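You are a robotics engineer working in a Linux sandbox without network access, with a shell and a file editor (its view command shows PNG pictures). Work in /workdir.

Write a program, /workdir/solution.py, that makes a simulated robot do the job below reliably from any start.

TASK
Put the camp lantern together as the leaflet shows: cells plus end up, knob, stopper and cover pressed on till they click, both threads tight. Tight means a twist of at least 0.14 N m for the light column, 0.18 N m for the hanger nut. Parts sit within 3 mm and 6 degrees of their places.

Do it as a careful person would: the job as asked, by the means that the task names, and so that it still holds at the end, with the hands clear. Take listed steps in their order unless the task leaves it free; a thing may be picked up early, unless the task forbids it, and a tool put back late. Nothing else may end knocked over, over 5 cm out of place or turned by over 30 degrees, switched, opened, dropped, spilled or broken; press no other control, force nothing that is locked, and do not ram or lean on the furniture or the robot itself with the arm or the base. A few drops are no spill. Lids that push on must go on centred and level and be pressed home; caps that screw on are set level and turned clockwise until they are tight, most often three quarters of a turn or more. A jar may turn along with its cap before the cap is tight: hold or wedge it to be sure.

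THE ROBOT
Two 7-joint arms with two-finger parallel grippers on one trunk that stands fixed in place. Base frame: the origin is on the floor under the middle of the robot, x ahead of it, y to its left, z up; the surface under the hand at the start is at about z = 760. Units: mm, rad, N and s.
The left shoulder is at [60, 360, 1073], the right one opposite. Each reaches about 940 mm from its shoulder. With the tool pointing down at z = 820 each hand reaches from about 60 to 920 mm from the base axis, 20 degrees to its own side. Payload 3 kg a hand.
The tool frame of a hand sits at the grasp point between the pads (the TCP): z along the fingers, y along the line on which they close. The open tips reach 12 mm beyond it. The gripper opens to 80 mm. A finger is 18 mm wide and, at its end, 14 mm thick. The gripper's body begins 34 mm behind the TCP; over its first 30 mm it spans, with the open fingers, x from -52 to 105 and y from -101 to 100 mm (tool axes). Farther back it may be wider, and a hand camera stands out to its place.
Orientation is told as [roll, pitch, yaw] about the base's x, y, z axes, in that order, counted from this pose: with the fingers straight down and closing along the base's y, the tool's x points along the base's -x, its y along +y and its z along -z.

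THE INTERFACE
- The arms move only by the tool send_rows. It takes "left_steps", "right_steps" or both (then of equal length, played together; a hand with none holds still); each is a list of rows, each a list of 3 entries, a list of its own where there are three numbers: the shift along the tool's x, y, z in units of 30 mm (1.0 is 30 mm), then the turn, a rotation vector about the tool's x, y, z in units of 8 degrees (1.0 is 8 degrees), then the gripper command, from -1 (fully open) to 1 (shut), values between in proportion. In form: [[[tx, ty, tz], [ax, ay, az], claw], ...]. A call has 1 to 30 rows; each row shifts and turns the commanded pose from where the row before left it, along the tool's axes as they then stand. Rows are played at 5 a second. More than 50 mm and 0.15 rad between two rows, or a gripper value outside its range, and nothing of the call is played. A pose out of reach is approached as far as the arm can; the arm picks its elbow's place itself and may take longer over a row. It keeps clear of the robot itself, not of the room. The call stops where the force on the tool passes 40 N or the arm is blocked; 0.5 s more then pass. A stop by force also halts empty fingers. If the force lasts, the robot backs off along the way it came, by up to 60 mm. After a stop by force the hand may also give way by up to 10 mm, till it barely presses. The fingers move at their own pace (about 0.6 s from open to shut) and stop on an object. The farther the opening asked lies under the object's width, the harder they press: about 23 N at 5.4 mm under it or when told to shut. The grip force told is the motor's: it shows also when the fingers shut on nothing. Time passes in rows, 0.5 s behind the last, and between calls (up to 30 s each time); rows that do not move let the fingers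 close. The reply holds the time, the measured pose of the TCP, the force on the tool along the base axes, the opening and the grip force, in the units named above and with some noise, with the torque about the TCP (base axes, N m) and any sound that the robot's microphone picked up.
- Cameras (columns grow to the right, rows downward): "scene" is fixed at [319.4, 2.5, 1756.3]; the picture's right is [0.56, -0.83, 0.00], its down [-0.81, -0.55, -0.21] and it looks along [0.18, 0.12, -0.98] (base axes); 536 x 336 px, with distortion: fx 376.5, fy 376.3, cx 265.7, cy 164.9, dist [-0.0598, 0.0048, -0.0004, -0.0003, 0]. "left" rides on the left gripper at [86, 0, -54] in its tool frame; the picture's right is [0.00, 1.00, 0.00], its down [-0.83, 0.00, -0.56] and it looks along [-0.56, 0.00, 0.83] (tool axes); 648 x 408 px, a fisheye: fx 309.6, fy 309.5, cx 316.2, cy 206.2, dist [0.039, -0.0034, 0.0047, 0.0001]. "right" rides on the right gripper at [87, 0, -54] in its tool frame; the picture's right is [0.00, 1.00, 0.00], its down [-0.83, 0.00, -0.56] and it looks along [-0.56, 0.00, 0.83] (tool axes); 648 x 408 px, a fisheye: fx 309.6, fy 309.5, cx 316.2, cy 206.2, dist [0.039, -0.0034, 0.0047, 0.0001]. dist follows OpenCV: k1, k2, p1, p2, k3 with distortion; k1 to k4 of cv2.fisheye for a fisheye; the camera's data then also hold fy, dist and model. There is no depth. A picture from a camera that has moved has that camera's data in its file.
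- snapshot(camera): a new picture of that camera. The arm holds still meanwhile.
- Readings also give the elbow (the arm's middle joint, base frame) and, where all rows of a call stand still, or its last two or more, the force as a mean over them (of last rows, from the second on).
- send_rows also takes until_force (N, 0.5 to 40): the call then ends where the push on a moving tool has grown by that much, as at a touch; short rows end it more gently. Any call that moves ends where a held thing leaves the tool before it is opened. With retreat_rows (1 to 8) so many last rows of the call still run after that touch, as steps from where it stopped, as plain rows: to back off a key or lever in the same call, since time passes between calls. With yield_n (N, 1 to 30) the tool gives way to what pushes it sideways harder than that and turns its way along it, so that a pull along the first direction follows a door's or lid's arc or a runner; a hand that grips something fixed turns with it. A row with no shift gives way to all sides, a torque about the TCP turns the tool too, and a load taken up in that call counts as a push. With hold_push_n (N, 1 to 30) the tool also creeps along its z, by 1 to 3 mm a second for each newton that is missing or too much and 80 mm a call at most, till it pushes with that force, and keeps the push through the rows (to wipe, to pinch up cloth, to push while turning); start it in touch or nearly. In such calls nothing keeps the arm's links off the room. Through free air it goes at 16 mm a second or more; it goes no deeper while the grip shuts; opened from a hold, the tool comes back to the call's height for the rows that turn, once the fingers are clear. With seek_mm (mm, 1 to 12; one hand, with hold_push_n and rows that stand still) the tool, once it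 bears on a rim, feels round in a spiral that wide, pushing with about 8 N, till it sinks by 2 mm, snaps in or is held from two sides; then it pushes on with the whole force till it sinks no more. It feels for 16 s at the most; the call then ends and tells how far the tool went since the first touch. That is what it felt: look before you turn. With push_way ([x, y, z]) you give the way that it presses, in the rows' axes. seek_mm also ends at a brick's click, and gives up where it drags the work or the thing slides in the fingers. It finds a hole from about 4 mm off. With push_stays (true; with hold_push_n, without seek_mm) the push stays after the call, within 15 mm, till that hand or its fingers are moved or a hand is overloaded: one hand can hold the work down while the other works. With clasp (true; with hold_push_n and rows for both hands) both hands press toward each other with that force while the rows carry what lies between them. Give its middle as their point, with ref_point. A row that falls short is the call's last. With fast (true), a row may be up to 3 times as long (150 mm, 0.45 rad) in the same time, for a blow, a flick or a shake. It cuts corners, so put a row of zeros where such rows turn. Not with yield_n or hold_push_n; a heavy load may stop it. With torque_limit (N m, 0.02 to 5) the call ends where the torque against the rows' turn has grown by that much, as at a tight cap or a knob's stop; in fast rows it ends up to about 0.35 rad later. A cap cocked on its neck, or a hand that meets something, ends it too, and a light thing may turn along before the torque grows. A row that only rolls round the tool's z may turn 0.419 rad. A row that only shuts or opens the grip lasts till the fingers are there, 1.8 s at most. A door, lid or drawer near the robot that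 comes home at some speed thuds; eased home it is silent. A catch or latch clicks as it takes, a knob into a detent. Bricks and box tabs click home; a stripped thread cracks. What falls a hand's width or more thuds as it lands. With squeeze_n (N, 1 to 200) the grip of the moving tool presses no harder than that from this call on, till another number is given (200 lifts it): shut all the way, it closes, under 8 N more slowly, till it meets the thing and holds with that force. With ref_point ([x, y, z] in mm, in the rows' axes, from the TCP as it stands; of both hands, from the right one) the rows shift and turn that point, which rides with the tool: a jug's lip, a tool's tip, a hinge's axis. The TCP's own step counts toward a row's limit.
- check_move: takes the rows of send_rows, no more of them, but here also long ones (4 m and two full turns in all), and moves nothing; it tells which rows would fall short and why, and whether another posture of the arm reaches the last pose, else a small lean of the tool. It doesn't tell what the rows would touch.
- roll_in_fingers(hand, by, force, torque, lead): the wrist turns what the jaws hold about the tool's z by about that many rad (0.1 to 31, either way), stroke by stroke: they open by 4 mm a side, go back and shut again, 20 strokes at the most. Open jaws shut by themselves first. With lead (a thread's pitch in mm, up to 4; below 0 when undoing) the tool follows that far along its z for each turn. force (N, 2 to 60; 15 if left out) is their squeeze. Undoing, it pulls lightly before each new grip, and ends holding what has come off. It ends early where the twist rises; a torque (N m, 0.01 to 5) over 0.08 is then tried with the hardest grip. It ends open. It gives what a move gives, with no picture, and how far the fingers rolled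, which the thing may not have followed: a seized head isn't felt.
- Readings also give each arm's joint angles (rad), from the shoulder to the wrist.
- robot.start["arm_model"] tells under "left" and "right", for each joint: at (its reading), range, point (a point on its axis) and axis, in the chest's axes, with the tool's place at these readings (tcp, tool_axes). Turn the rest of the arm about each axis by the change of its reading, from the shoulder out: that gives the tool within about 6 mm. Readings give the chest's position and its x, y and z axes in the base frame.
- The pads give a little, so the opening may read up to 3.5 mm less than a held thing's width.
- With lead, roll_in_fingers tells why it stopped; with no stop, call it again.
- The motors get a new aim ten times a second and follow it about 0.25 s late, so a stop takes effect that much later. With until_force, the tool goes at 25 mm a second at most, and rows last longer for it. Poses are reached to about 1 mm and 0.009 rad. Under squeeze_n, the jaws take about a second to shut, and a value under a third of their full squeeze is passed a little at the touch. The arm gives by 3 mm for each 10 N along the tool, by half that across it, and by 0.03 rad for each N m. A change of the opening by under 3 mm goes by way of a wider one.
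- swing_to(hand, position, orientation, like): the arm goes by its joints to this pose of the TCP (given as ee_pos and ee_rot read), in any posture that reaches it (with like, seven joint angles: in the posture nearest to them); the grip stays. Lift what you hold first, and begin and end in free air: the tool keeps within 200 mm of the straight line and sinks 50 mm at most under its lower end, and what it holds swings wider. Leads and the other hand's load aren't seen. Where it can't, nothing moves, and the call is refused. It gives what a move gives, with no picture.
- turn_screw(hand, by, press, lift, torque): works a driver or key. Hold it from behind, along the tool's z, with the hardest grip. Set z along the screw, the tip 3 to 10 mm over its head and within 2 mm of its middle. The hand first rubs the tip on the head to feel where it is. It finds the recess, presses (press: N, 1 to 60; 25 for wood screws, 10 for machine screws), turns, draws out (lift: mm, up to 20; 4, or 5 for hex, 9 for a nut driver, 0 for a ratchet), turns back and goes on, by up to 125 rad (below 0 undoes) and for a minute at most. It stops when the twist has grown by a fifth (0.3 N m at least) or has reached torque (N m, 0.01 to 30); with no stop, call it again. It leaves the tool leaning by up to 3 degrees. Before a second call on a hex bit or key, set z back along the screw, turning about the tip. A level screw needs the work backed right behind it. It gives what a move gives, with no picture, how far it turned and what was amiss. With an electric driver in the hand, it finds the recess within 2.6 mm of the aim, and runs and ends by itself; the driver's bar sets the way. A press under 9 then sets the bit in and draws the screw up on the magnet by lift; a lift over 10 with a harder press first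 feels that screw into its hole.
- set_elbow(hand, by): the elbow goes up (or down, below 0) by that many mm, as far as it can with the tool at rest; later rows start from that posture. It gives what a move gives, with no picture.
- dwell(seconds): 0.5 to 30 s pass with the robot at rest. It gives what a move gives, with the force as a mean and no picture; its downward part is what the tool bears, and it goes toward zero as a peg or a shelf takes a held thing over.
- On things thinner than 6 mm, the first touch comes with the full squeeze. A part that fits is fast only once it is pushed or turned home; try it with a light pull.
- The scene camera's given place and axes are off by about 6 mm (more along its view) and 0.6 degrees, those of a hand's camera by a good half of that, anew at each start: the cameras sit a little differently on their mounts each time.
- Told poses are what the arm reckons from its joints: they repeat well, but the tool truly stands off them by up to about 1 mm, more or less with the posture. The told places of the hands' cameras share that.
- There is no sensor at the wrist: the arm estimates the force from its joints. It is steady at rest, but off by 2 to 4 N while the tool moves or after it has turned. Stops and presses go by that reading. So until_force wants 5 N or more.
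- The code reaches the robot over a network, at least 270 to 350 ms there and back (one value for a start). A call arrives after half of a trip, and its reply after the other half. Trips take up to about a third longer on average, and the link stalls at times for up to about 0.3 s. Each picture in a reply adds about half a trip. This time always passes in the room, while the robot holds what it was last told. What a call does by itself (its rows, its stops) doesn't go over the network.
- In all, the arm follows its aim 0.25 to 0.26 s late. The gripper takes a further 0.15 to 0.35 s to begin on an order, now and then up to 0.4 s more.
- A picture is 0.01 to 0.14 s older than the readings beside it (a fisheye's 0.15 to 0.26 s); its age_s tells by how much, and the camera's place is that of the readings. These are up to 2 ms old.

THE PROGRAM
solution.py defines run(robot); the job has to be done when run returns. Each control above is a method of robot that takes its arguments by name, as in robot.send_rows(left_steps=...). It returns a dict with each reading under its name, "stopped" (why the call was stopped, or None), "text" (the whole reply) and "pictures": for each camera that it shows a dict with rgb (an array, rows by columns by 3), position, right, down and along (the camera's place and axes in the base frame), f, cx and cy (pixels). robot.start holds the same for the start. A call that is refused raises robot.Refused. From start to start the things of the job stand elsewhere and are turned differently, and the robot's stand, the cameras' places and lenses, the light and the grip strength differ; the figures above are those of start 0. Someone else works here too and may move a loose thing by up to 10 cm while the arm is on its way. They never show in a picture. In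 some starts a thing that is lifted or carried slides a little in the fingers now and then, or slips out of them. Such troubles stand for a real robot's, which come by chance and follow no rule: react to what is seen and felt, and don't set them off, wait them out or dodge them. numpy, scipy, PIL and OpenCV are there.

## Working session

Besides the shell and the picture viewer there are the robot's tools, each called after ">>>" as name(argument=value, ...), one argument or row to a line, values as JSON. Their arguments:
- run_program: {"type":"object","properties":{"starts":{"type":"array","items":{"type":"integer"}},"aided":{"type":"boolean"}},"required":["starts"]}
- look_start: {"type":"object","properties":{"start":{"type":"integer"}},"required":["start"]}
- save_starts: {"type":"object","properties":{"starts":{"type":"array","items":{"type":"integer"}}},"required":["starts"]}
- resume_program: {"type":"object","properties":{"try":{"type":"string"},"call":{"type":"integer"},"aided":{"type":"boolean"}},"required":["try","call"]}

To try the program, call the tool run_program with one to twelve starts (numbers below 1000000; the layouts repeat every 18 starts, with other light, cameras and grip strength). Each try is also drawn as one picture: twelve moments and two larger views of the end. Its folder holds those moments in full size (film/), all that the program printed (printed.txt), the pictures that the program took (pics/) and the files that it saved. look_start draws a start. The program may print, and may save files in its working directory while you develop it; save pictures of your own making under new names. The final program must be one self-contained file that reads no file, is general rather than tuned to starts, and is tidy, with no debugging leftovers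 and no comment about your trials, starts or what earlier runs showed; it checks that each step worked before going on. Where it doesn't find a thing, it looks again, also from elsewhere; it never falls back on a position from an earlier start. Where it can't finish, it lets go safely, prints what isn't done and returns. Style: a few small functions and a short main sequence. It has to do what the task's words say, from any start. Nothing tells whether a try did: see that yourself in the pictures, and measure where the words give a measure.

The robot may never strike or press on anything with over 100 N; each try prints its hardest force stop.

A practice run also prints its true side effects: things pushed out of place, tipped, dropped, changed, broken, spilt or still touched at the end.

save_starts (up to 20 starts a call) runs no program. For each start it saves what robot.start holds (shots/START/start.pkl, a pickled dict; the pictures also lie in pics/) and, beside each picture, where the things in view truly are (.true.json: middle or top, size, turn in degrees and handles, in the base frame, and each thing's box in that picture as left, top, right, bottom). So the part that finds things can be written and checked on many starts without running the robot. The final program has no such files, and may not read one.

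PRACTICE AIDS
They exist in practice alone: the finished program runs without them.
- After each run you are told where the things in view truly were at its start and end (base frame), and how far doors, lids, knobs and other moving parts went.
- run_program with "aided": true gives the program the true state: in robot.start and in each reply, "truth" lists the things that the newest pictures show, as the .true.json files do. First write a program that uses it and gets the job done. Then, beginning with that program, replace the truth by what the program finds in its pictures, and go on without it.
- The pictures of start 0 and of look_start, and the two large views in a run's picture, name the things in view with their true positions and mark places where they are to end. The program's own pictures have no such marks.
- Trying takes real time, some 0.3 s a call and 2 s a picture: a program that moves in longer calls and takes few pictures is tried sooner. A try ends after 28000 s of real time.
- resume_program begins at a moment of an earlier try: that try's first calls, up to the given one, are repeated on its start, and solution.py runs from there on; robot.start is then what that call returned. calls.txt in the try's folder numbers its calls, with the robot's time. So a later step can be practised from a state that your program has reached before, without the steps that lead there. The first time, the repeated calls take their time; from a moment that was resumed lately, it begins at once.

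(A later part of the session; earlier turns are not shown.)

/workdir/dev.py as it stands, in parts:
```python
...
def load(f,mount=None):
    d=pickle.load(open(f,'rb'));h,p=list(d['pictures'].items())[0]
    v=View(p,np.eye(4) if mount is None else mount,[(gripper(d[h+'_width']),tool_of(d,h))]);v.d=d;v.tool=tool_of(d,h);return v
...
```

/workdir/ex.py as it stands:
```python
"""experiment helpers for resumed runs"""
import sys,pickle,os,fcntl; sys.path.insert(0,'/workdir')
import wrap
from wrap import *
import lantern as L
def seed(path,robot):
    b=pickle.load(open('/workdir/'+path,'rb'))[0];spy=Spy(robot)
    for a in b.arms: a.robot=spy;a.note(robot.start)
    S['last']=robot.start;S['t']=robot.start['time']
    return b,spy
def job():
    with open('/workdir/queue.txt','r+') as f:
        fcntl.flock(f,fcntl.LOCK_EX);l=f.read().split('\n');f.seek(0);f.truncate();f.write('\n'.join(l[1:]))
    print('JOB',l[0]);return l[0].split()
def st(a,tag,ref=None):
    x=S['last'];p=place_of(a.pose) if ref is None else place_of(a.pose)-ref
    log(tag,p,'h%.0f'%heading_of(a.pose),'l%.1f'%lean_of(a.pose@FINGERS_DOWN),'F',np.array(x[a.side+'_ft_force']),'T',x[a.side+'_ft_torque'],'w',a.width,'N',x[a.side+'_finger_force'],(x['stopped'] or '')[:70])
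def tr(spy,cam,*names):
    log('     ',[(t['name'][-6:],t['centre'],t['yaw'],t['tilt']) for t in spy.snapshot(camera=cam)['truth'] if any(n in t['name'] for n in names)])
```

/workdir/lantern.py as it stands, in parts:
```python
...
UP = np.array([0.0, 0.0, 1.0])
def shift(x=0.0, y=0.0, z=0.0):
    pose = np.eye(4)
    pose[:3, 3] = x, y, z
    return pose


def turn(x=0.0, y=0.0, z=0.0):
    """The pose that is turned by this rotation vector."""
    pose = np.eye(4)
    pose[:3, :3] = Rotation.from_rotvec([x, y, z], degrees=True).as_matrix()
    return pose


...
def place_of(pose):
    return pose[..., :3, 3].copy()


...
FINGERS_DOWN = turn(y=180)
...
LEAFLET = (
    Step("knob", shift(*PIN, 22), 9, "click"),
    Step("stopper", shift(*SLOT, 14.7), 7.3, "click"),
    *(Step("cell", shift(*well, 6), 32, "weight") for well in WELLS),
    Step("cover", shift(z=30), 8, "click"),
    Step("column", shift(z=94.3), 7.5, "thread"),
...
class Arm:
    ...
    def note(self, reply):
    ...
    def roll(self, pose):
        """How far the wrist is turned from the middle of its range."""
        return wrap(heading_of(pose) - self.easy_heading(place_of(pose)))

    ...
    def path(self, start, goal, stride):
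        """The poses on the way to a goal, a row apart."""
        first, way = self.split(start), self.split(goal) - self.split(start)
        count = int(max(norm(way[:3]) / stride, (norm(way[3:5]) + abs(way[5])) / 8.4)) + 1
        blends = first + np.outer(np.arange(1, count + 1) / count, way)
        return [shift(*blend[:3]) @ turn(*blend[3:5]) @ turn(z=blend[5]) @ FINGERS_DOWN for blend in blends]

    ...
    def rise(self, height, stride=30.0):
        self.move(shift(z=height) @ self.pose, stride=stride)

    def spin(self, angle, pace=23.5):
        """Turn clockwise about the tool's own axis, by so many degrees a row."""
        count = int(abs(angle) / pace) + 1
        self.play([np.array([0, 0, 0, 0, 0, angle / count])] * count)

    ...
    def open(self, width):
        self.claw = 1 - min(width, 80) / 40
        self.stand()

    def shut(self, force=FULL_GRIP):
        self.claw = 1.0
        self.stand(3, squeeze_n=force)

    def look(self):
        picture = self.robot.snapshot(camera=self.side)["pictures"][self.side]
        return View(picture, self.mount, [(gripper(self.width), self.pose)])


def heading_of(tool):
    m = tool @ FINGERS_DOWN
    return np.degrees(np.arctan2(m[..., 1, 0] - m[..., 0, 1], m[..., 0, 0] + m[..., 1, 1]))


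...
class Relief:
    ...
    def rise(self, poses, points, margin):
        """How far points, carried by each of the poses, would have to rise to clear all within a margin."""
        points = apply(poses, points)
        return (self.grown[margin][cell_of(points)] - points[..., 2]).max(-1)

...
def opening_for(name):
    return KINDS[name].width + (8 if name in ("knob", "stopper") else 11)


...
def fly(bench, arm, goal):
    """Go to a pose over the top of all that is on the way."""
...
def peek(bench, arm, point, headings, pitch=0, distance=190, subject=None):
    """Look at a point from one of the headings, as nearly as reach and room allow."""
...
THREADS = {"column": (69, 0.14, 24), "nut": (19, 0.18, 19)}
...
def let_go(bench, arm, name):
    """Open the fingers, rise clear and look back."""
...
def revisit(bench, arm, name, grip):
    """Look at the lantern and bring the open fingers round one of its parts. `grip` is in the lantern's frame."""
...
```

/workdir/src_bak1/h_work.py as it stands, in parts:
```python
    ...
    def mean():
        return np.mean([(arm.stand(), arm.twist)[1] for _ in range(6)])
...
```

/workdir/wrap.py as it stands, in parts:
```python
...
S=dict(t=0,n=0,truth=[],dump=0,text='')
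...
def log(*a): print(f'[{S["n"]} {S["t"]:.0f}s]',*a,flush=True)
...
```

```bash
cd /workdir; cat > solution.py <<'E'
import sys; sys.path.insert(0,'/workdir')
from ex import *
def run(robot):
    b,spy=seed(job()[0],robot)
    step = LEAFLET[b.done - 1]
    (height, needed, force), (a, grip) = THREADS[step.name], b.grips[step.name]
    L.revisit(b, a, step.name, step.seat @ shift(z=height) @ turn(z=heading_of(grip)) @ FINGERS_DOWN)
    print({k:(v if k not in('pictures','truth') else 0) for k,v in robot.snapshot(camera=a.side).items()})
    def T():
        a.look();log('      ',[(t['name'][-5:],t['centre'][2],t['yaw']) for n in ('nut','lantern base','battery cover','roof','column') for t in S['truth'] if n in t['name']])
    def reach_back(wrist):
        a.open(opening_for(step.name))
        a.spin(a.wrist - wrist)
    def sweep(n=12):
        r=[]
        for k in range(n):
            a.spin(2.5);r.append(a.twist*100)
        return np.array(r)
    T()
    for s in (285,285,285,140):
        reach_back(145);a.shut(4.5);a.spin(s)
    T();idle=[]
    for k in range(2):
        reach_back(80);a.spin(20);idle.append(sweep());log('idle',idle[-1])
    for k in range(7):
        reach_back(80);a.spin(20);a.shut(4.5);a.shut();a.rise(-0.8 if k<5 else -2);st(a,'sunk')
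        log('load',(sweep()-np.mean(idle,0)).reshape(-1,4).mean(1));T()
    L.let_go(b,a,step.name);L.peek(b,a,place_of(b.lantern.pose)+120*UP,[0,40,-40],-25,250);log([(t['name'][-5:],t['yaw']) for t in S['truth']])
E
printf "runs/035_start53/d0820_screw.pkl\nruns/035_start53/d0396_screw.pkl\n" > queue.txt; ls runs/035_start53/*screw*
```

```text
runs/035_start53/d0396_screw.pkl
runs/035_start53/d0820_screw.pkl
runs/035_start53/d0940_screw.pkl
runs/035_start53/d1061_screw.pkl
runs/035_start53/d1085_screw.pkl
runs/035_start53/d1109_screw.pkl
runs/035_start53/d1133_screw.pkl
```

>>> resume_program(
  try="035_start53",
  call=820,
  aided=true,
)

```text
start 53: the program ran to its end; ended at 1710 s after 197 calls; force stops 0; side effects: none; picture: runs/042_start53/film.png
truly, at the start (base frame, mm): lantern base middle [664.0, 61.0, 785.0], turned -67.0 degrees; purple cell middle [667.0, 330.0, 799.0], turned 90.0 degrees; purple cell middle [692.0, 259.0, 799.0], turned -90.0 degrees; purple cell middle [692.0, 221.0, 799.0], turned -90.0 degrees; purple cell middle [692.0, 183.0, 799.0], turned -90.0 degrees; frosted globe middle [451.0, -29.0, 803.0], turned 115.0 degrees; guard rod middle [692.0, -83.0, 808.0], turned -90.0 degrees; guard rod middle [692.0, -121.0, 808.0], turned -90.0 degrees; guard rod middle [692.0, -159.0, 808.0], turned -90.0 degrees; guard rod middle [692.0, -197.0, 808.0], turned -90.0 degrees; lantern roof middle [587.0, -175.0, 778.0], turned -90.0 degrees; dimmer knob middle [445.0, -138.0, 774.0], turned -170.0 degrees; port stopper middle [441.0, 44.0, 776.0], turned 132.0 degrees; battery cover middle [494.0, 352.0, 802.0], turned 142.0 degrees; light column middle [514.0, 43.0, 813.0], turned -33.0 degrees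; hanger nut middle [512.0, -257.0, 783.0], turned -40.0 degrees
truly, at the end (base frame, mm): lantern base middle [661.0, 68.0, 785.0], turned -79.0 degrees; frosted globe middle [676.0, 71.0, 891.0], turned 121.0 degrees; guard rod middle [704.0, 109.0, 885.0], turned -140.0 degrees; guard rod middle [650.0, 34.0, 885.0], turned -35.0 degrees; guard rod middle [639.0, 98.0, 885.0], turned -125.0 degrees; lantern roof middle [677.0, 71.0, 933.0], turned 3.0 degrees; dimmer knob middle [611.0, 81.0, 796.0], turned 156.0 degrees; port stopper middle [619.0, 38.0, 792.0], turned 100.0 degrees; battery cover middle [677.0, 71.0, 832.0], turned 100.0 degrees; hanger nut middle [677.0, 71.0, 962.0], turned 9.0 degrees; beige kit board middle [582.0, 50.0, 771.0], turned -90.0 degrees; pry bar cover plate middle [791.0, 62.0, 768.0], turned -92.0 degrees; pocket pry bar middle [791.0, 50.0, 764.0], turned -92.0 degrees; lantern leaflet middle [915.0, 50.0, 893.0], turned -90.0 degrees
('r nut', 965.0, 93.0), (' base', 785.0, -77.0), ('cover', 832.0, 102.0), (' roof', 932.0, 12.0)]
[26 1501s]        [('r nut', 963.0, -176.0), (' base', 785.0, -77.0), ('cover', 833.0, 103.0), (' roof', 934.0, 12.0)]
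[41 1519s] idle [-14.  -2.  -2.  -4. -11. -11. -12. -14. -12.  -8.  -3. -12.]
[56 1536s] idle [ -7. -11. -11. -11.  -8.  -5.  -7. -12. -12. -20. -19. -16.]
[62 1544s] sunk [677.4  71.2 964.2] h147 l0.3 F [-0.1  0.3  2.8] T [-0.08, -0.07, -0.11] w 27.0 N 24.0 
[67 1550s]    HEARD snap
[74 1557s] load [-1.5  2.   4.5]
[75 1557s]        [('r nut', 962.0, 154.0), (' base', 785.0, -77.0), ('cover', 832.0, 102.0), (' roof', 933.0, 12.0)]
[81 1568s] sunk [677.6  70.9 963.5] h148 l0.1 F [-0.7  2.   3.4] T [-0.12, -0.06, -0.2] w 27.2 N 24.5 
[93 1581s] load [-13.   -2.2  11.5]
[94 1581s]        [('r nut', 962.0, 124.0), (' base', 785.0, -77.0), ('cover', 832.0, 102.0), (' roof', 933.0, 12.0)]
[100 1591s] sunk [676.9  71.2 963. ] h148 l0.1 F [-1.1  1.1  3.8] T [-0.23, -0.08, -0.04] w 27.2 N 24.9 
[112 1604s] load [10.   6.8  7.8]
[113 1604s]        [('r nut', 962.0, 95.0), (' base', 785.0, -78.0), ('cover', 832.0, 102.0), (' roof', 933.0, 11.0)]
[119 1614s] sunk [677.   71.1 962.3] h148 l0.2 F [0.3 1.5 3.1] T [-0.05, -0.01, 0.01] w 27.0 N 24.6 
[131 1627s] load [23.5 20.5 11.2]
[132 1627s]        [('r nut', 962.0, 71.0), (' base', 785.0, -78.0), ('cover', 832.0, 102.0), (' roof', 933.0, 10.0)]
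[138 1637s] sunk [677.4  70.9 961.4] h148 l0.4 F [-0.6  1.   2.8] T [-0.14, 0.06, -0.11] w 26.9 N 24.9 
[150 1650s] load [20.5 25.8 28.5]
[151 1650s]        [('r nut', 962.0, 42.0), (' base', 785.0, -78.0), ('cover', 832.0, 101.0), (' roof', 933.0, 8.0)]
[157 1660s] sunk [676.9  71.2 960.3] h148 l0.2 F [-1.5  1.1  5.2] T [-0.15, -0.04, -0.04] w 26.9 N 24.6 
[169 1673s] load [24.  16.2 28. ]
[170 1673s]        [('r nut', 962.0, 15.0), (' base', 785.0, -79.0), ('cover', 832.0, 101.0), (' roof', 933.0, 6.0)]
[176 1683s] sunk [677.1  70.8 958.3] h148 l0.3 F [-1.   0.6  3.2] T [-0.17, -0.05, -0.01] w 26.9 N 24.1 
[178 1685s]    HEARD pop
[179 1686s]    HEARD snap
[188 1696s] load [33.2 41.2 25. ]
[189 1696s]        [('r nut', 962.0, 9.0), (' base', 785.0, -79.0), ('cover', 832.0, 100.0), (' roof', 933.0, 3.0)]
[196 1709s] [(' base', -79.0), ('globe', 121.0), ('d rod', -140.0), ('d rod', -35.0), ('d rod', -125.0), (' roof', 3.0), (' knob', 156.0), ('opper', 100.0), ('cover', 100.0), ('r nut', 9.0), ('board', -90.0), ('plate', -92.0), ('y bar', -92.0), ('aflet', -90.0)]
```

>>> resume_program(
  try="035_start53",
  call=396,
  aided=true,
)

```text
start 53: the program ran to its end; ended at 979 s after 197 calls; force stops 0; side effects: none; picture: runs/043_start53/film.png
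truly, at the start (base frame, mm): lantern base middle [664.0, 61.0, 785.0], turned -67.0 degrees; purple cell middle [667.0, 330.0, 799.0], turned 90.0 degrees; purple cell middle [692.0, 259.0, 799.0], turned -90.0 degrees; purple cell middle [692.0, 221.0, 799.0], turned -90.0 degrees; purple cell middle [692.0, 183.0, 799.0], turned -90.0 degrees; frosted globe middle [451.0, -29.0, 803.0], turned 115.0 degrees; guard rod middle [692.0, -83.0, 808.0], turned -90.0 degrees; guard rod middle [692.0, -121.0, 808.0], turned -90.0 degrees; guard rod middle [692.0, -159.0, 808.0], turned -90.0 degrees; guard rod middle [692.0, -197.0, 808.0], turned -90.0 degrees; lantern roof middle [587.0, -175.0, 778.0], turned -90.0 degrees; dimmer knob middle [445.0, -138.0, 774.0], turned -170.0 degrees; port stopper middle [441.0, 44.0, 776.0], turned 132.0 degrees; battery cover middle [494.0, 352.0, 802.0], turned 142.0 degrees; light column middle [514.0, 43.0, 813.0], turned -33.0 degrees; hanger nut middle [512.0, -257.0, 783.0], turned -40.0 degrees
truly, at the end (base frame, mm): lantern base middle [663.0, 61.0, 785.0], turned -69.0 degrees; frosted globe middle [586.0, 252.0, 803.0], turned 115.0 degrees; guard rod middle [692.0, -83.0, 808.0], turned -90.0 degrees; guard rod middle [692.0, -121.0, 808.0], turned -90.0 degrees; guard rod middle [692.0, -159.0, 808.0], turned -90.0 degrees; guard rod middle [692.0, -197.0, 808.0], turned -90.0 degrees; lantern roof middle [587.0, -175.0, 778.0], turned -90.0 degrees; dimmer knob middle [612.0, 65.0, 796.0], turned 166.0 degrees; port stopper middle [627.0, 24.0, 792.0], turned 110.0 degrees; battery cover middle [678.0, 67.0, 832.0], turned 111.0 degrees; light column middle [678.0, 67.0, 907.0], turned -177.0 degrees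; hanger nut middle [512.0, -257.0, 783.0], turned -40.0 degrees; beige kit board middle [582.0, 50.0, 771.0], turned -90.0 degrees; pry bar cover plate middle [791.0, 62.0, 768.0], turned -92.0 degrees; pocket pry bar middle [791.0, 50.0, 764.0], turned -92.0 degrees; lantern leaflet middle [915.0, 50.0, 893.0], turned -90.0 degrees
, 785.0, -68.0), ('cover', 832.0, 112.0), (' roof', 778.0, -90.0), ('olumn', 908.0, -72.0)]
[41 790s] idle [-14. -13.   0. -18.  -3. -13.  -9.   3.  -3.   7. -15. -12.]
[56 807s] idle [-21.  -4. -22.   5.  -5.  -3.  -8. -18. -26.  10. -29. -10.]
[62 816s] sunk [678.2  67.1 927.3] h-15 l0.1 F [ 0.9 -0.7  1.5] T [-0.2, 0.15, -0.01] w 19.0 N 25.6 
[74 829s] load [-1.4 -8.2 16.5]
[75 829s]        [('r nut', 783.0, -40.0), (' base', 785.0, -68.0), ('cover', 832.0, 112.0), (' roof', 778.0, -90.0), ('olumn', 908.0, -102.0)]
[81 839s] sunk [678.2  67.4 926.7] h-15 l0.1 F [ 3.9 -3.6 -0.2] T [-0.28, 0.33, -0.01] w 19.0 N 24.5 
[93 852s] load [ 4.9 -1.5 -3.5]
[94 852s]        [('r nut', 783.0, -40.0), (' base', 785.0, -68.0), ('cover', 832.0, 112.0), (' roof', 778.0, -90.0), ('olumn', 908.0, -131.0)]
[100 862s] sunk [678.4  67.3 926. ] h-15 l0.2 F [ 1.5 -1.5  1.2] T [-0.07, 0.19, -0.13] w 19.0 N 25.0 
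[112 874s] load [5.1 2.8 6.2]
[113 874s]        [('r nut', 783.0, -40.0), (' base', 785.0, -68.0), ('cover', 832.0, 112.0), (' roof', 778.0, -90.0), ('olumn', 907.0, -161.0)]
[119 884s] sunk [678.1  67.5 925.4] h-15 l0.1 F [ 2.8 -1.8  0.4] T [-0.27, 0.38, -0.06] w 19.0 N 25.9 
[131 897s] load [31.9 32.  20.8]
[132 897s]        [('r nut', 783.0, -40.0), (' base', 785.0, -68.0), ('cover', 832.0, 112.0), (' roof', 778.0, -90.0), ('olumn', 907.0, -176.0)]
[138 908s] sunk [678.   67.4 924.5] h-15 l0.3 F [ 1.6 -3.5  0.6] T [0.23, 0.24, -0.13] w 19.2 N 25.3 
[150 921s] load [34.4 24.  25.2]
[151 921s]        [('r nut', 783.0, -40.0), (' base', 785.0, -68.0), ('cover', 832.0, 111.0), (' roof', 778.0, -90.0), ('olumn', 907.0, -176.0)]
[157 931s] sunk [677.9  67.3 923.8] h-15 l0.1 F [ 1.5 -1.6  3.9] T [-0.14, 0.65, -0.28] w 19.0 N 25.2 
[169 944s] load [19.1 10.5 26.2]
[170 944s]        [('r nut', 783.0, -40.0), (' base', 785.0, -69.0), ('cover', 832.0, 111.0), (' roof', 778.0, -90.0), ('olumn', 907.0, -177.0)]
[176 955s] sunk [678.2  67.5 921.7] h-15 l0.1 F [ 0.7 -0.5  3.6] T [0.1, 0.4, -0.1] w 19.0 N 25.4 
[188 967s] load [17.4 21.2 19. ]
[189 967s]        [('r nut', 783.0, -40.0), (' base', 785.0, -69.0), ('cover', 832.0, 111.0), (' roof', 778.0, -90.0), ('olumn', 907.0, -177.0)]
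[196 978s] [(' base', -69.0), (' cell', -50.0), (' cell', -143.0), (' cell', 125.0), ('globe', 115.0), ('d rod', -90.0), ('d rod', -90.0), ('d rod', -90.0), ('d rod', -90.0), (' roof', -90.0), (' knob', 166.0), ('opper', 110.0), ('cover', 111.0), ('olumn', -177.0), ('r nut', -40.0), ('board', -90.0)]
```

```bash
cd /workdir; for r in 042 043; do grep -v sunk runs/${r}_start53/printed.txt | cut -c1-200 | head -22; done
```

```text
JOB runs/035_start53/d0820_screw.pkl
[2 1445s]   track [677.1  71.5 767.3] y-77.9 l0.0 moved [-0.2 -0.1  0.1  0.   0.  -0. ] sup 0.70 | err [0.5 0.2 1.2] yaw -77.0 tilt 0
[4 1450s]   feel 9 free short [ 0.  -0.2  0. ] F [0.4 1.  1.8]
[8 1454s]   lined [ 1.1  0.1 -0.9]
{'stopped': None, 'text': 'taken', 'taken': '', 'truth': 0, 'pictures': 0}
[9 1454s]        [('r nut', 965.0, 93.0), (' base', 785.0, -77.0), ('cover', 832.0, 102.0), (' roof', 932.0, 12.0)]
[26 1501s]        [('r nut', 963.0, -176.0), (' base', 785.0, -77.0), ('cover', 833.0, 103.0), (' roof', 934.0, 12.0)]
[41 1519s] idle [-14.  -2.  -2.  -4. -11. -11. -12. -14. -12.  -8.  -3. -12.]
[56 1536s] idle [ -7. -11. -11. -11.  -8.  -5.  -7. -12. -12. -20. -19. -16.]
[67 1550s]    HEARD snap
[74 1557s] load [-1.5  2.   4.5]
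[75 1557s]        [('r nut', 962.0, 154.0), (' base', 785.0, -77.0), ('cover', 832.0, 102.0), (' roof', 933.0, 12.0)]
[93 1581s] load [-13.   -2.2  11.5]
[94 1581s]        [('r nut', 962.0, 124.0), (' base', 785.0, -77.0), ('cover', 832.0, 102.0), (' roof', 933.0, 12.0)]
[112 1604s] load [10.   6.8  7.8]
[113 1604s]        [('r nut', 962.0, 95.0), (' base', 785.0, -78.0), ('cover', 832.0, 102.0), (' roof', 933.0, 11.0)]
[131 1627s] load [23.5 20.5 11.2]
[132 1627s]        [('r nut', 962.0, 71.0), (' base', 785.0, -78.0), ('cover', 832.0, 102.0), (' roof', 933.0, 10.0)]
[150 1650s] load [20.5 25.8 28.5]
[151 1650s]        [('r nut', 962.0, 42.0), (' base', 785.0, -78.0), ('cover', 832.0, 101.0), (' roof', 933.0, 8.0)]
[169 1673s] load [24.  16.2 28. ]
[170 1673s]        [('r nut', 962.0, 15.0), (' base', 785.0, -79.0), ('cover', 832.0, 101.0), (' roof', 933.0, 6.0)]
JOB runs/035_start53/d0396_screw.pkl
[2 720s]   track [677.9  67.5 765.7] y-67.7 l0.0 moved [-0.1 -0.  -0.1  0.  -0.   0. ] sup 0.80 | err [ 0.1  0.5 -0.3] yaw -67.0 tilt 0
[4 725s]   feel 9 free short [-0.6 -0.1 -0.2] F [-1.5  0.3  0.5]
[8 730s]   lined [ 0.4  0.2 -1.6]
{'stopped': None, 'text': 'taken', 'taken': '', 'truth': 0, 'pictures': 0}
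[9 730s]        [('r nut', 783.0, -40.0), (' base', 785.0, -67.0), ('cover', 832.0, 112.0), (' roof', 778.0, -90.0), ('olumn', 912.0, -175.0)]
[26 773s]        [('r nut', 783.0, -40.0), (' base', 785.0, -68.0), ('cover', 832.0, 112.0), (' roof', 778.0, -90.0), ('olumn', 908.0, -72.0)]
[41 790s] idle [-14. -13.   0. -18.  -3. -13.  -9.   3.  -3.   7. -15. -12.]
[56 807s] idle [-21.  -4. -22.   5.  -5.  -3.  -8. -18. -26.  10. -29. -10.]
[74 829s] load [-1.4 -8.2 16.5]
[75 829s]        [('r nut', 783.0, -40.0), (' base', 785.0, -68.0), ('cover', 832.0, 112.0), (' roof', 778.0, -90.0), ('olumn', 908.0, -102.0)]
[93 852s] load [ 4.9 -1.5 -3.5]
[94 852s]        [('r nut', 783.0, -40.0), (' base', 785.0, -68.0), ('cover', 832.0, 112.0), (' roof', 778.0, -90.0), ('olumn', 908.0, -131.0)]
[112 874s] load [5.1 2.8 6.2]
[113 874s]        [('r nut', 783.0, -40.0), (' base', 785.0, -68.0), ('cover', 832.0, 112.0), (' roof', 778.0, -90.0), ('olumn', 907.0, -161.0)]
[131 897s] load [31.9 32.  20.8]
[132 897s]        [('r nut', 783.0, -40.0), (' base', 785.0, -68.0), ('cover', 832.0, 112.0), (' roof', 778.0, -90.0), ('olumn', 907.0, -176.0)]
[150 921s] load [34.4 24.  25.2]
[151 921s]        [('r nut', 783.0, -40.0), (' base', 785.0, -68.0), ('cover', 832.0, 111.0), (' roof', 778.0, -90.0), ('olumn', 907.0, -176.0)]
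[169 944s] load [19.1 10.5 26.2]
[170 944s]        [('r nut', 783.0, -40.0), (' base', 785.0, -69.0), ('cover', 832.0, 111.0), (' roof', 778.0, -90.0), ('olumn', 907.0, -177.0)]
[188 967s] load [17.4 21.2 19. ]
```

```bash
cd /workdir; ls runs/035_start43/*.pkl | tail -5; cat > solution.py <<'E'
import sys; sys.path.insert(0,'/workdir')
from ex import *
def run(robot):
    b,spy=seed('runs/035_start43/d0082_plan.pkl',robot)
    a=b.arms[0]
    for s in ('left','right'): print([np.round(j['range'],2).tolist() for j in robot.start.get('arm_model',{}).get(s,{}).get('joints',[])] )
    st(a,'at');print(S['last']['left_joint angles'],a.wrist,a.roll(a.pose))
    try: L.fly(b,a,a.rest)
    except Trouble as e: print(e)
    st(a,'at');print(S['last']['left_joint angles'],a.wrist,a.roll(a.pose));print(S['text'][-600:])
    x=spy.swing_to(hand='left',position=place_of(a.rest).tolist(),orientation=[0,0,0],like=[-0.7,-0.7,0.1,2.6,0.05,1.2,-0.7]);a.note(x)
    st(a,'at');print(S['last']['left_joint angles'],a.wrist,a.roll(a.pose));print(S['text'][-300:])
E
python - <<'E'
import pickle,numpy as np
d=pickle.load(open('/workdir/shots/0/start.pkl','rb'))
m=d['arm_model']
for s in m:
    print(s, type(m[s]), m[s].keys() if isinstance(m[s],dict) else '')
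    for k,v in m[s].items(): print(k,v)
E
```

```text
runs/035_start43/d0061_plan.pkl
runs/035_start43/d0067_measure_stopper.pkl
runs/035_start43/d0075_hold_stopper.pkl
runs/035_start43/d0082_measure_stopper.pkl
runs/035_start43/d0082_plan.pkl
left <class 'dict'> dict_keys(['at', 'range', 'point', 'axis', 'slides', 'tcp', 'tool_axes'])
at [0.07592, -0.09023, 0.05358, 2.30575, 0.00576, 0.92642, 0.12479]
range [[-2.86234, 2.86234], [-1.72788, 1.72788], [-2.86234, 2.86234], [0.10472, 3.03687], [-2.86234, 2.86234], [-0.57596, 3.12414], [-3.64774, 2.07694]]
point [[60.0, 360.0, 0.0], [60.0, 360.0, 0.0], [31.6, 362.2, 314.7], [113.1, 351.5, 322.1], [466.7, 306.4, 157.2], [466.7, 306.4, 157.2], [553.9, 295.3, 50.2]]
axis [[0.0, 0.0, -1.0], [0.0759, 0.9971, 0.0], [0.0898, -0.0068, -0.9959], [0.1289, 0.9916, 0.0048], [-0.7929, 0.1002, 0.6011], [0.1255, 0.9921, 0.0002], [0.0006, -0.0003, 1.0]]
slides [False, False, False, False, False, False, False]
tcp [553.9, 295.4, -49.8]
tool_axes [[-1.0, 0.001, 0.0006], [0.001, 1.0, 0.0003], [-0.0006, 0.0003, -1.0]]
right <class 'dict'> dict_keys(['at', 'range', 'point', 'axis', 'slides', 'tcp', 'tool_axes'])
at [0.22951, 0.04276, 0.07784, 1.96734, -0.00384, 1.13167, 0.30997]
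range [[-2.86234, 2.86234], [-1.72788, 1.72788], [-2.86234, 2.86234], [0.10472, 3.03687], [-2.86234, 2.86234], [-0.57596, 3.12414], [-3.64774, 2.07694]]
point [[60.0, -360.0, 0.0], [60.0, -360.0, 0.0], [73.2, -356.9, 315.7], [151.7, -332.0, 312.2], [516.3, -216.0, 223.6], [516.3, -216.0, 223.6], [600.2, -189.2, 116.6]]
axis [[0.0, 0.0, 1.0], [-0.2274, 0.9738, 0.0], [0.0417, 0.0097, 0.9991], [-0.3025, 0.9532, 0.0033], [0.8623, 0.2751, -0.4253], [-0.304, 0.9527, -0.0001], [0.0, -0.0001, -1.0]]
slides [False, False, False, False, False, False, False]
tcp [600.2, -189.2, 16.6]
tool_axes [[-1.0, 0.0011, 0.0], [0.0011, 1.0, -0.0001], [0.0, -0.0001, -1.0]]
```

>>> resume_program(
  try="035_start43",
  call=82,
)

```text
start 43: the program ran to its end; ended at 222 s after 2 calls; force stops 0; side effects: none; picture: runs/044_start43/film.png
truly, at the start (base frame, mm): lantern base middle [601.0, 124.0, 785.0], turned -172.0 degrees; purple cell middle [642.0, 397.0, 799.0], turned -90.0 degrees; purple cell middle [642.0, 359.0, 799.0], turned -90.0 degrees; purple cell middle [642.0, 321.0, 799.0], turned -90.0 degrees; purple cell middle [623.0, 223.0, 799.0], turned -150.0 degrees; frosted globe middle [489.0, 50.0, 803.0], turned -76.0 degrees; guard rod middle [642.0, 17.0, 808.0], turned -90.0 degrees; guard rod middle [642.0, -21.0, 808.0], turned -90.0 degrees; guard rod middle [642.0, -59.0, 808.0], turned -90.0 degrees; guard rod middle [642.0, -97.0, 808.0], turned -90.0 degrees; lantern roof middle [495.0, -80.0, 778.0], turned 134.0 degrees; dimmer knob middle [398.0, 85.0, 774.0], turned -141.0 degrees; port stopper middle [347.0, 183.0, 770.0], turned 160.0 degrees; battery cover middle [471.0, 467.0, 802.0], turned 114.0 degrees; light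 column middle [555.0, 259.0, 813.0], turned 25.0 degrees; hanger nut middle [477.0, 176.0, 783.0], turned -121.0 degrees
truly, at the end (base frame, mm): lantern base middle [601.0, 124.0, 785.0], turned -172.0 degrees; purple cell middle [642.0, 397.0, 799.0], turned -90.0 degrees; purple cell middle [642.0, 359.0, 799.0], turned -90.0 degrees; purple cell middle [642.0, 321.0, 799.0], turned -90.0 degrees; purple cell middle [623.0, 223.0, 799.0], turned -150.0 degrees; frosted globe middle [489.0, 50.0, 803.0], turned -76.0 degrees; guard rod middle [642.0, 17.0, 808.0], turned -90.0 degrees; guard rod middle [642.0, -21.0, 808.0], turned -90.0 degrees; guard rod middle [642.0, -59.0, 808.0], turned -90.0 degrees; guard rod middle [642.0, -97.0, 808.0], turned -90.0 degrees; lantern roof middle [495.0, -80.0, 778.0], turned 134.0 degrees; dimmer knob middle [616.0, 173.0, 796.0], turned -163.0 degrees; port stopper middle [398.0, 117.0, 776.0], turned 0.0 degrees; battery cover middle [471.0, 467.0, 802.0], turned 114.0 degrees; light column middle [555.0, 259.0, 813.0], turned 25.0 degrees; hanger nut middle [477.0, 176.0, 783.0], turned -121.0 degrees
[]
[]
[0 213s] at [392.5 116.2 868.1] h-0 l36.1 F [-0.6 -0.3  0.1] T [0.08, -0.11, -0.2] w 79.9 N 0.1 
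[-0.991, -0.613, 2.07, 2.531, 2.309, -0.082, -1.087] -17.280512330720484 81.24752986787041
[1 217s]    OUT OF REACH
the left hand was stopped on its way
[1 217s] at [360.5 345.4 986.4] h-0 l17.4 F [-0.2  0.5 -0.9] T [-0.05, -0.16, -0.2] w 79.9 N 0.1 
[0.485, -0.346, -0.307, 2.618, 2.855, -0.572, -2.742] -112.10502742487174 47.772791037395734
f reach, approached as far as the arm can: row 10 (row 10: joint 5, 6 at its end (1 is at the shoulder); short by 9.0 mm and 0.017 rad)
right_ee_pos: [330.7, -560.7, 1098.3]
right_ee_rot: [0.002, -0.005, 0.0]
right_ft_force: [-0.2, 0.6, 0.8]
right_ft_torque: [0.02, -0.22, 0.09]
right_width: 79.9
right_finger_force: 0.0
right_joint angles: [-0.721, -0.696, 0.07, 2.641, 0.054, 1.196, -0.686]
right_elbow: [-40.8, -263.0, 1368.2]
left joints allow a turn about the tool's z of: [0.873, -4.712]
chest position: [-0.1, 0.1, 1072.7]
chest axes: [[1.0, 0.0001, 0.0], [-0.0001, 1.0, 0.0], [0.0, 0.0, 1.0]]
[2 222s] at [ 330.1  560.5 1100.2] h0 l0.3 F [ 0.2  0.3 -0.1] T [0.05, -0.04, -0.2] w 79.9 N 0.1 
[-0.731, -0.696, 0.08, 2.634, 0.058, 1.208, -0.686] 5.695095254025524 8.75685257872064
 -0.1]
right_ft_torque: [0.01, -0.2, 0.1]
right_width: 79.9
right_finger_force: 0.0
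right_joint angles: [-0.721, -0.696, 0.07, 2.641, 0.052, 1.196, -0.686]
right_elbow: [-41.0, -264.0, 1368.0]
chest position: [-0.2, -0.0, 1072.7]
chest axes: [[1.0, 0.0, 0.0001], [0.0, 1.0, 0.0], [-0.0001, 0.0, 1.0]]
```

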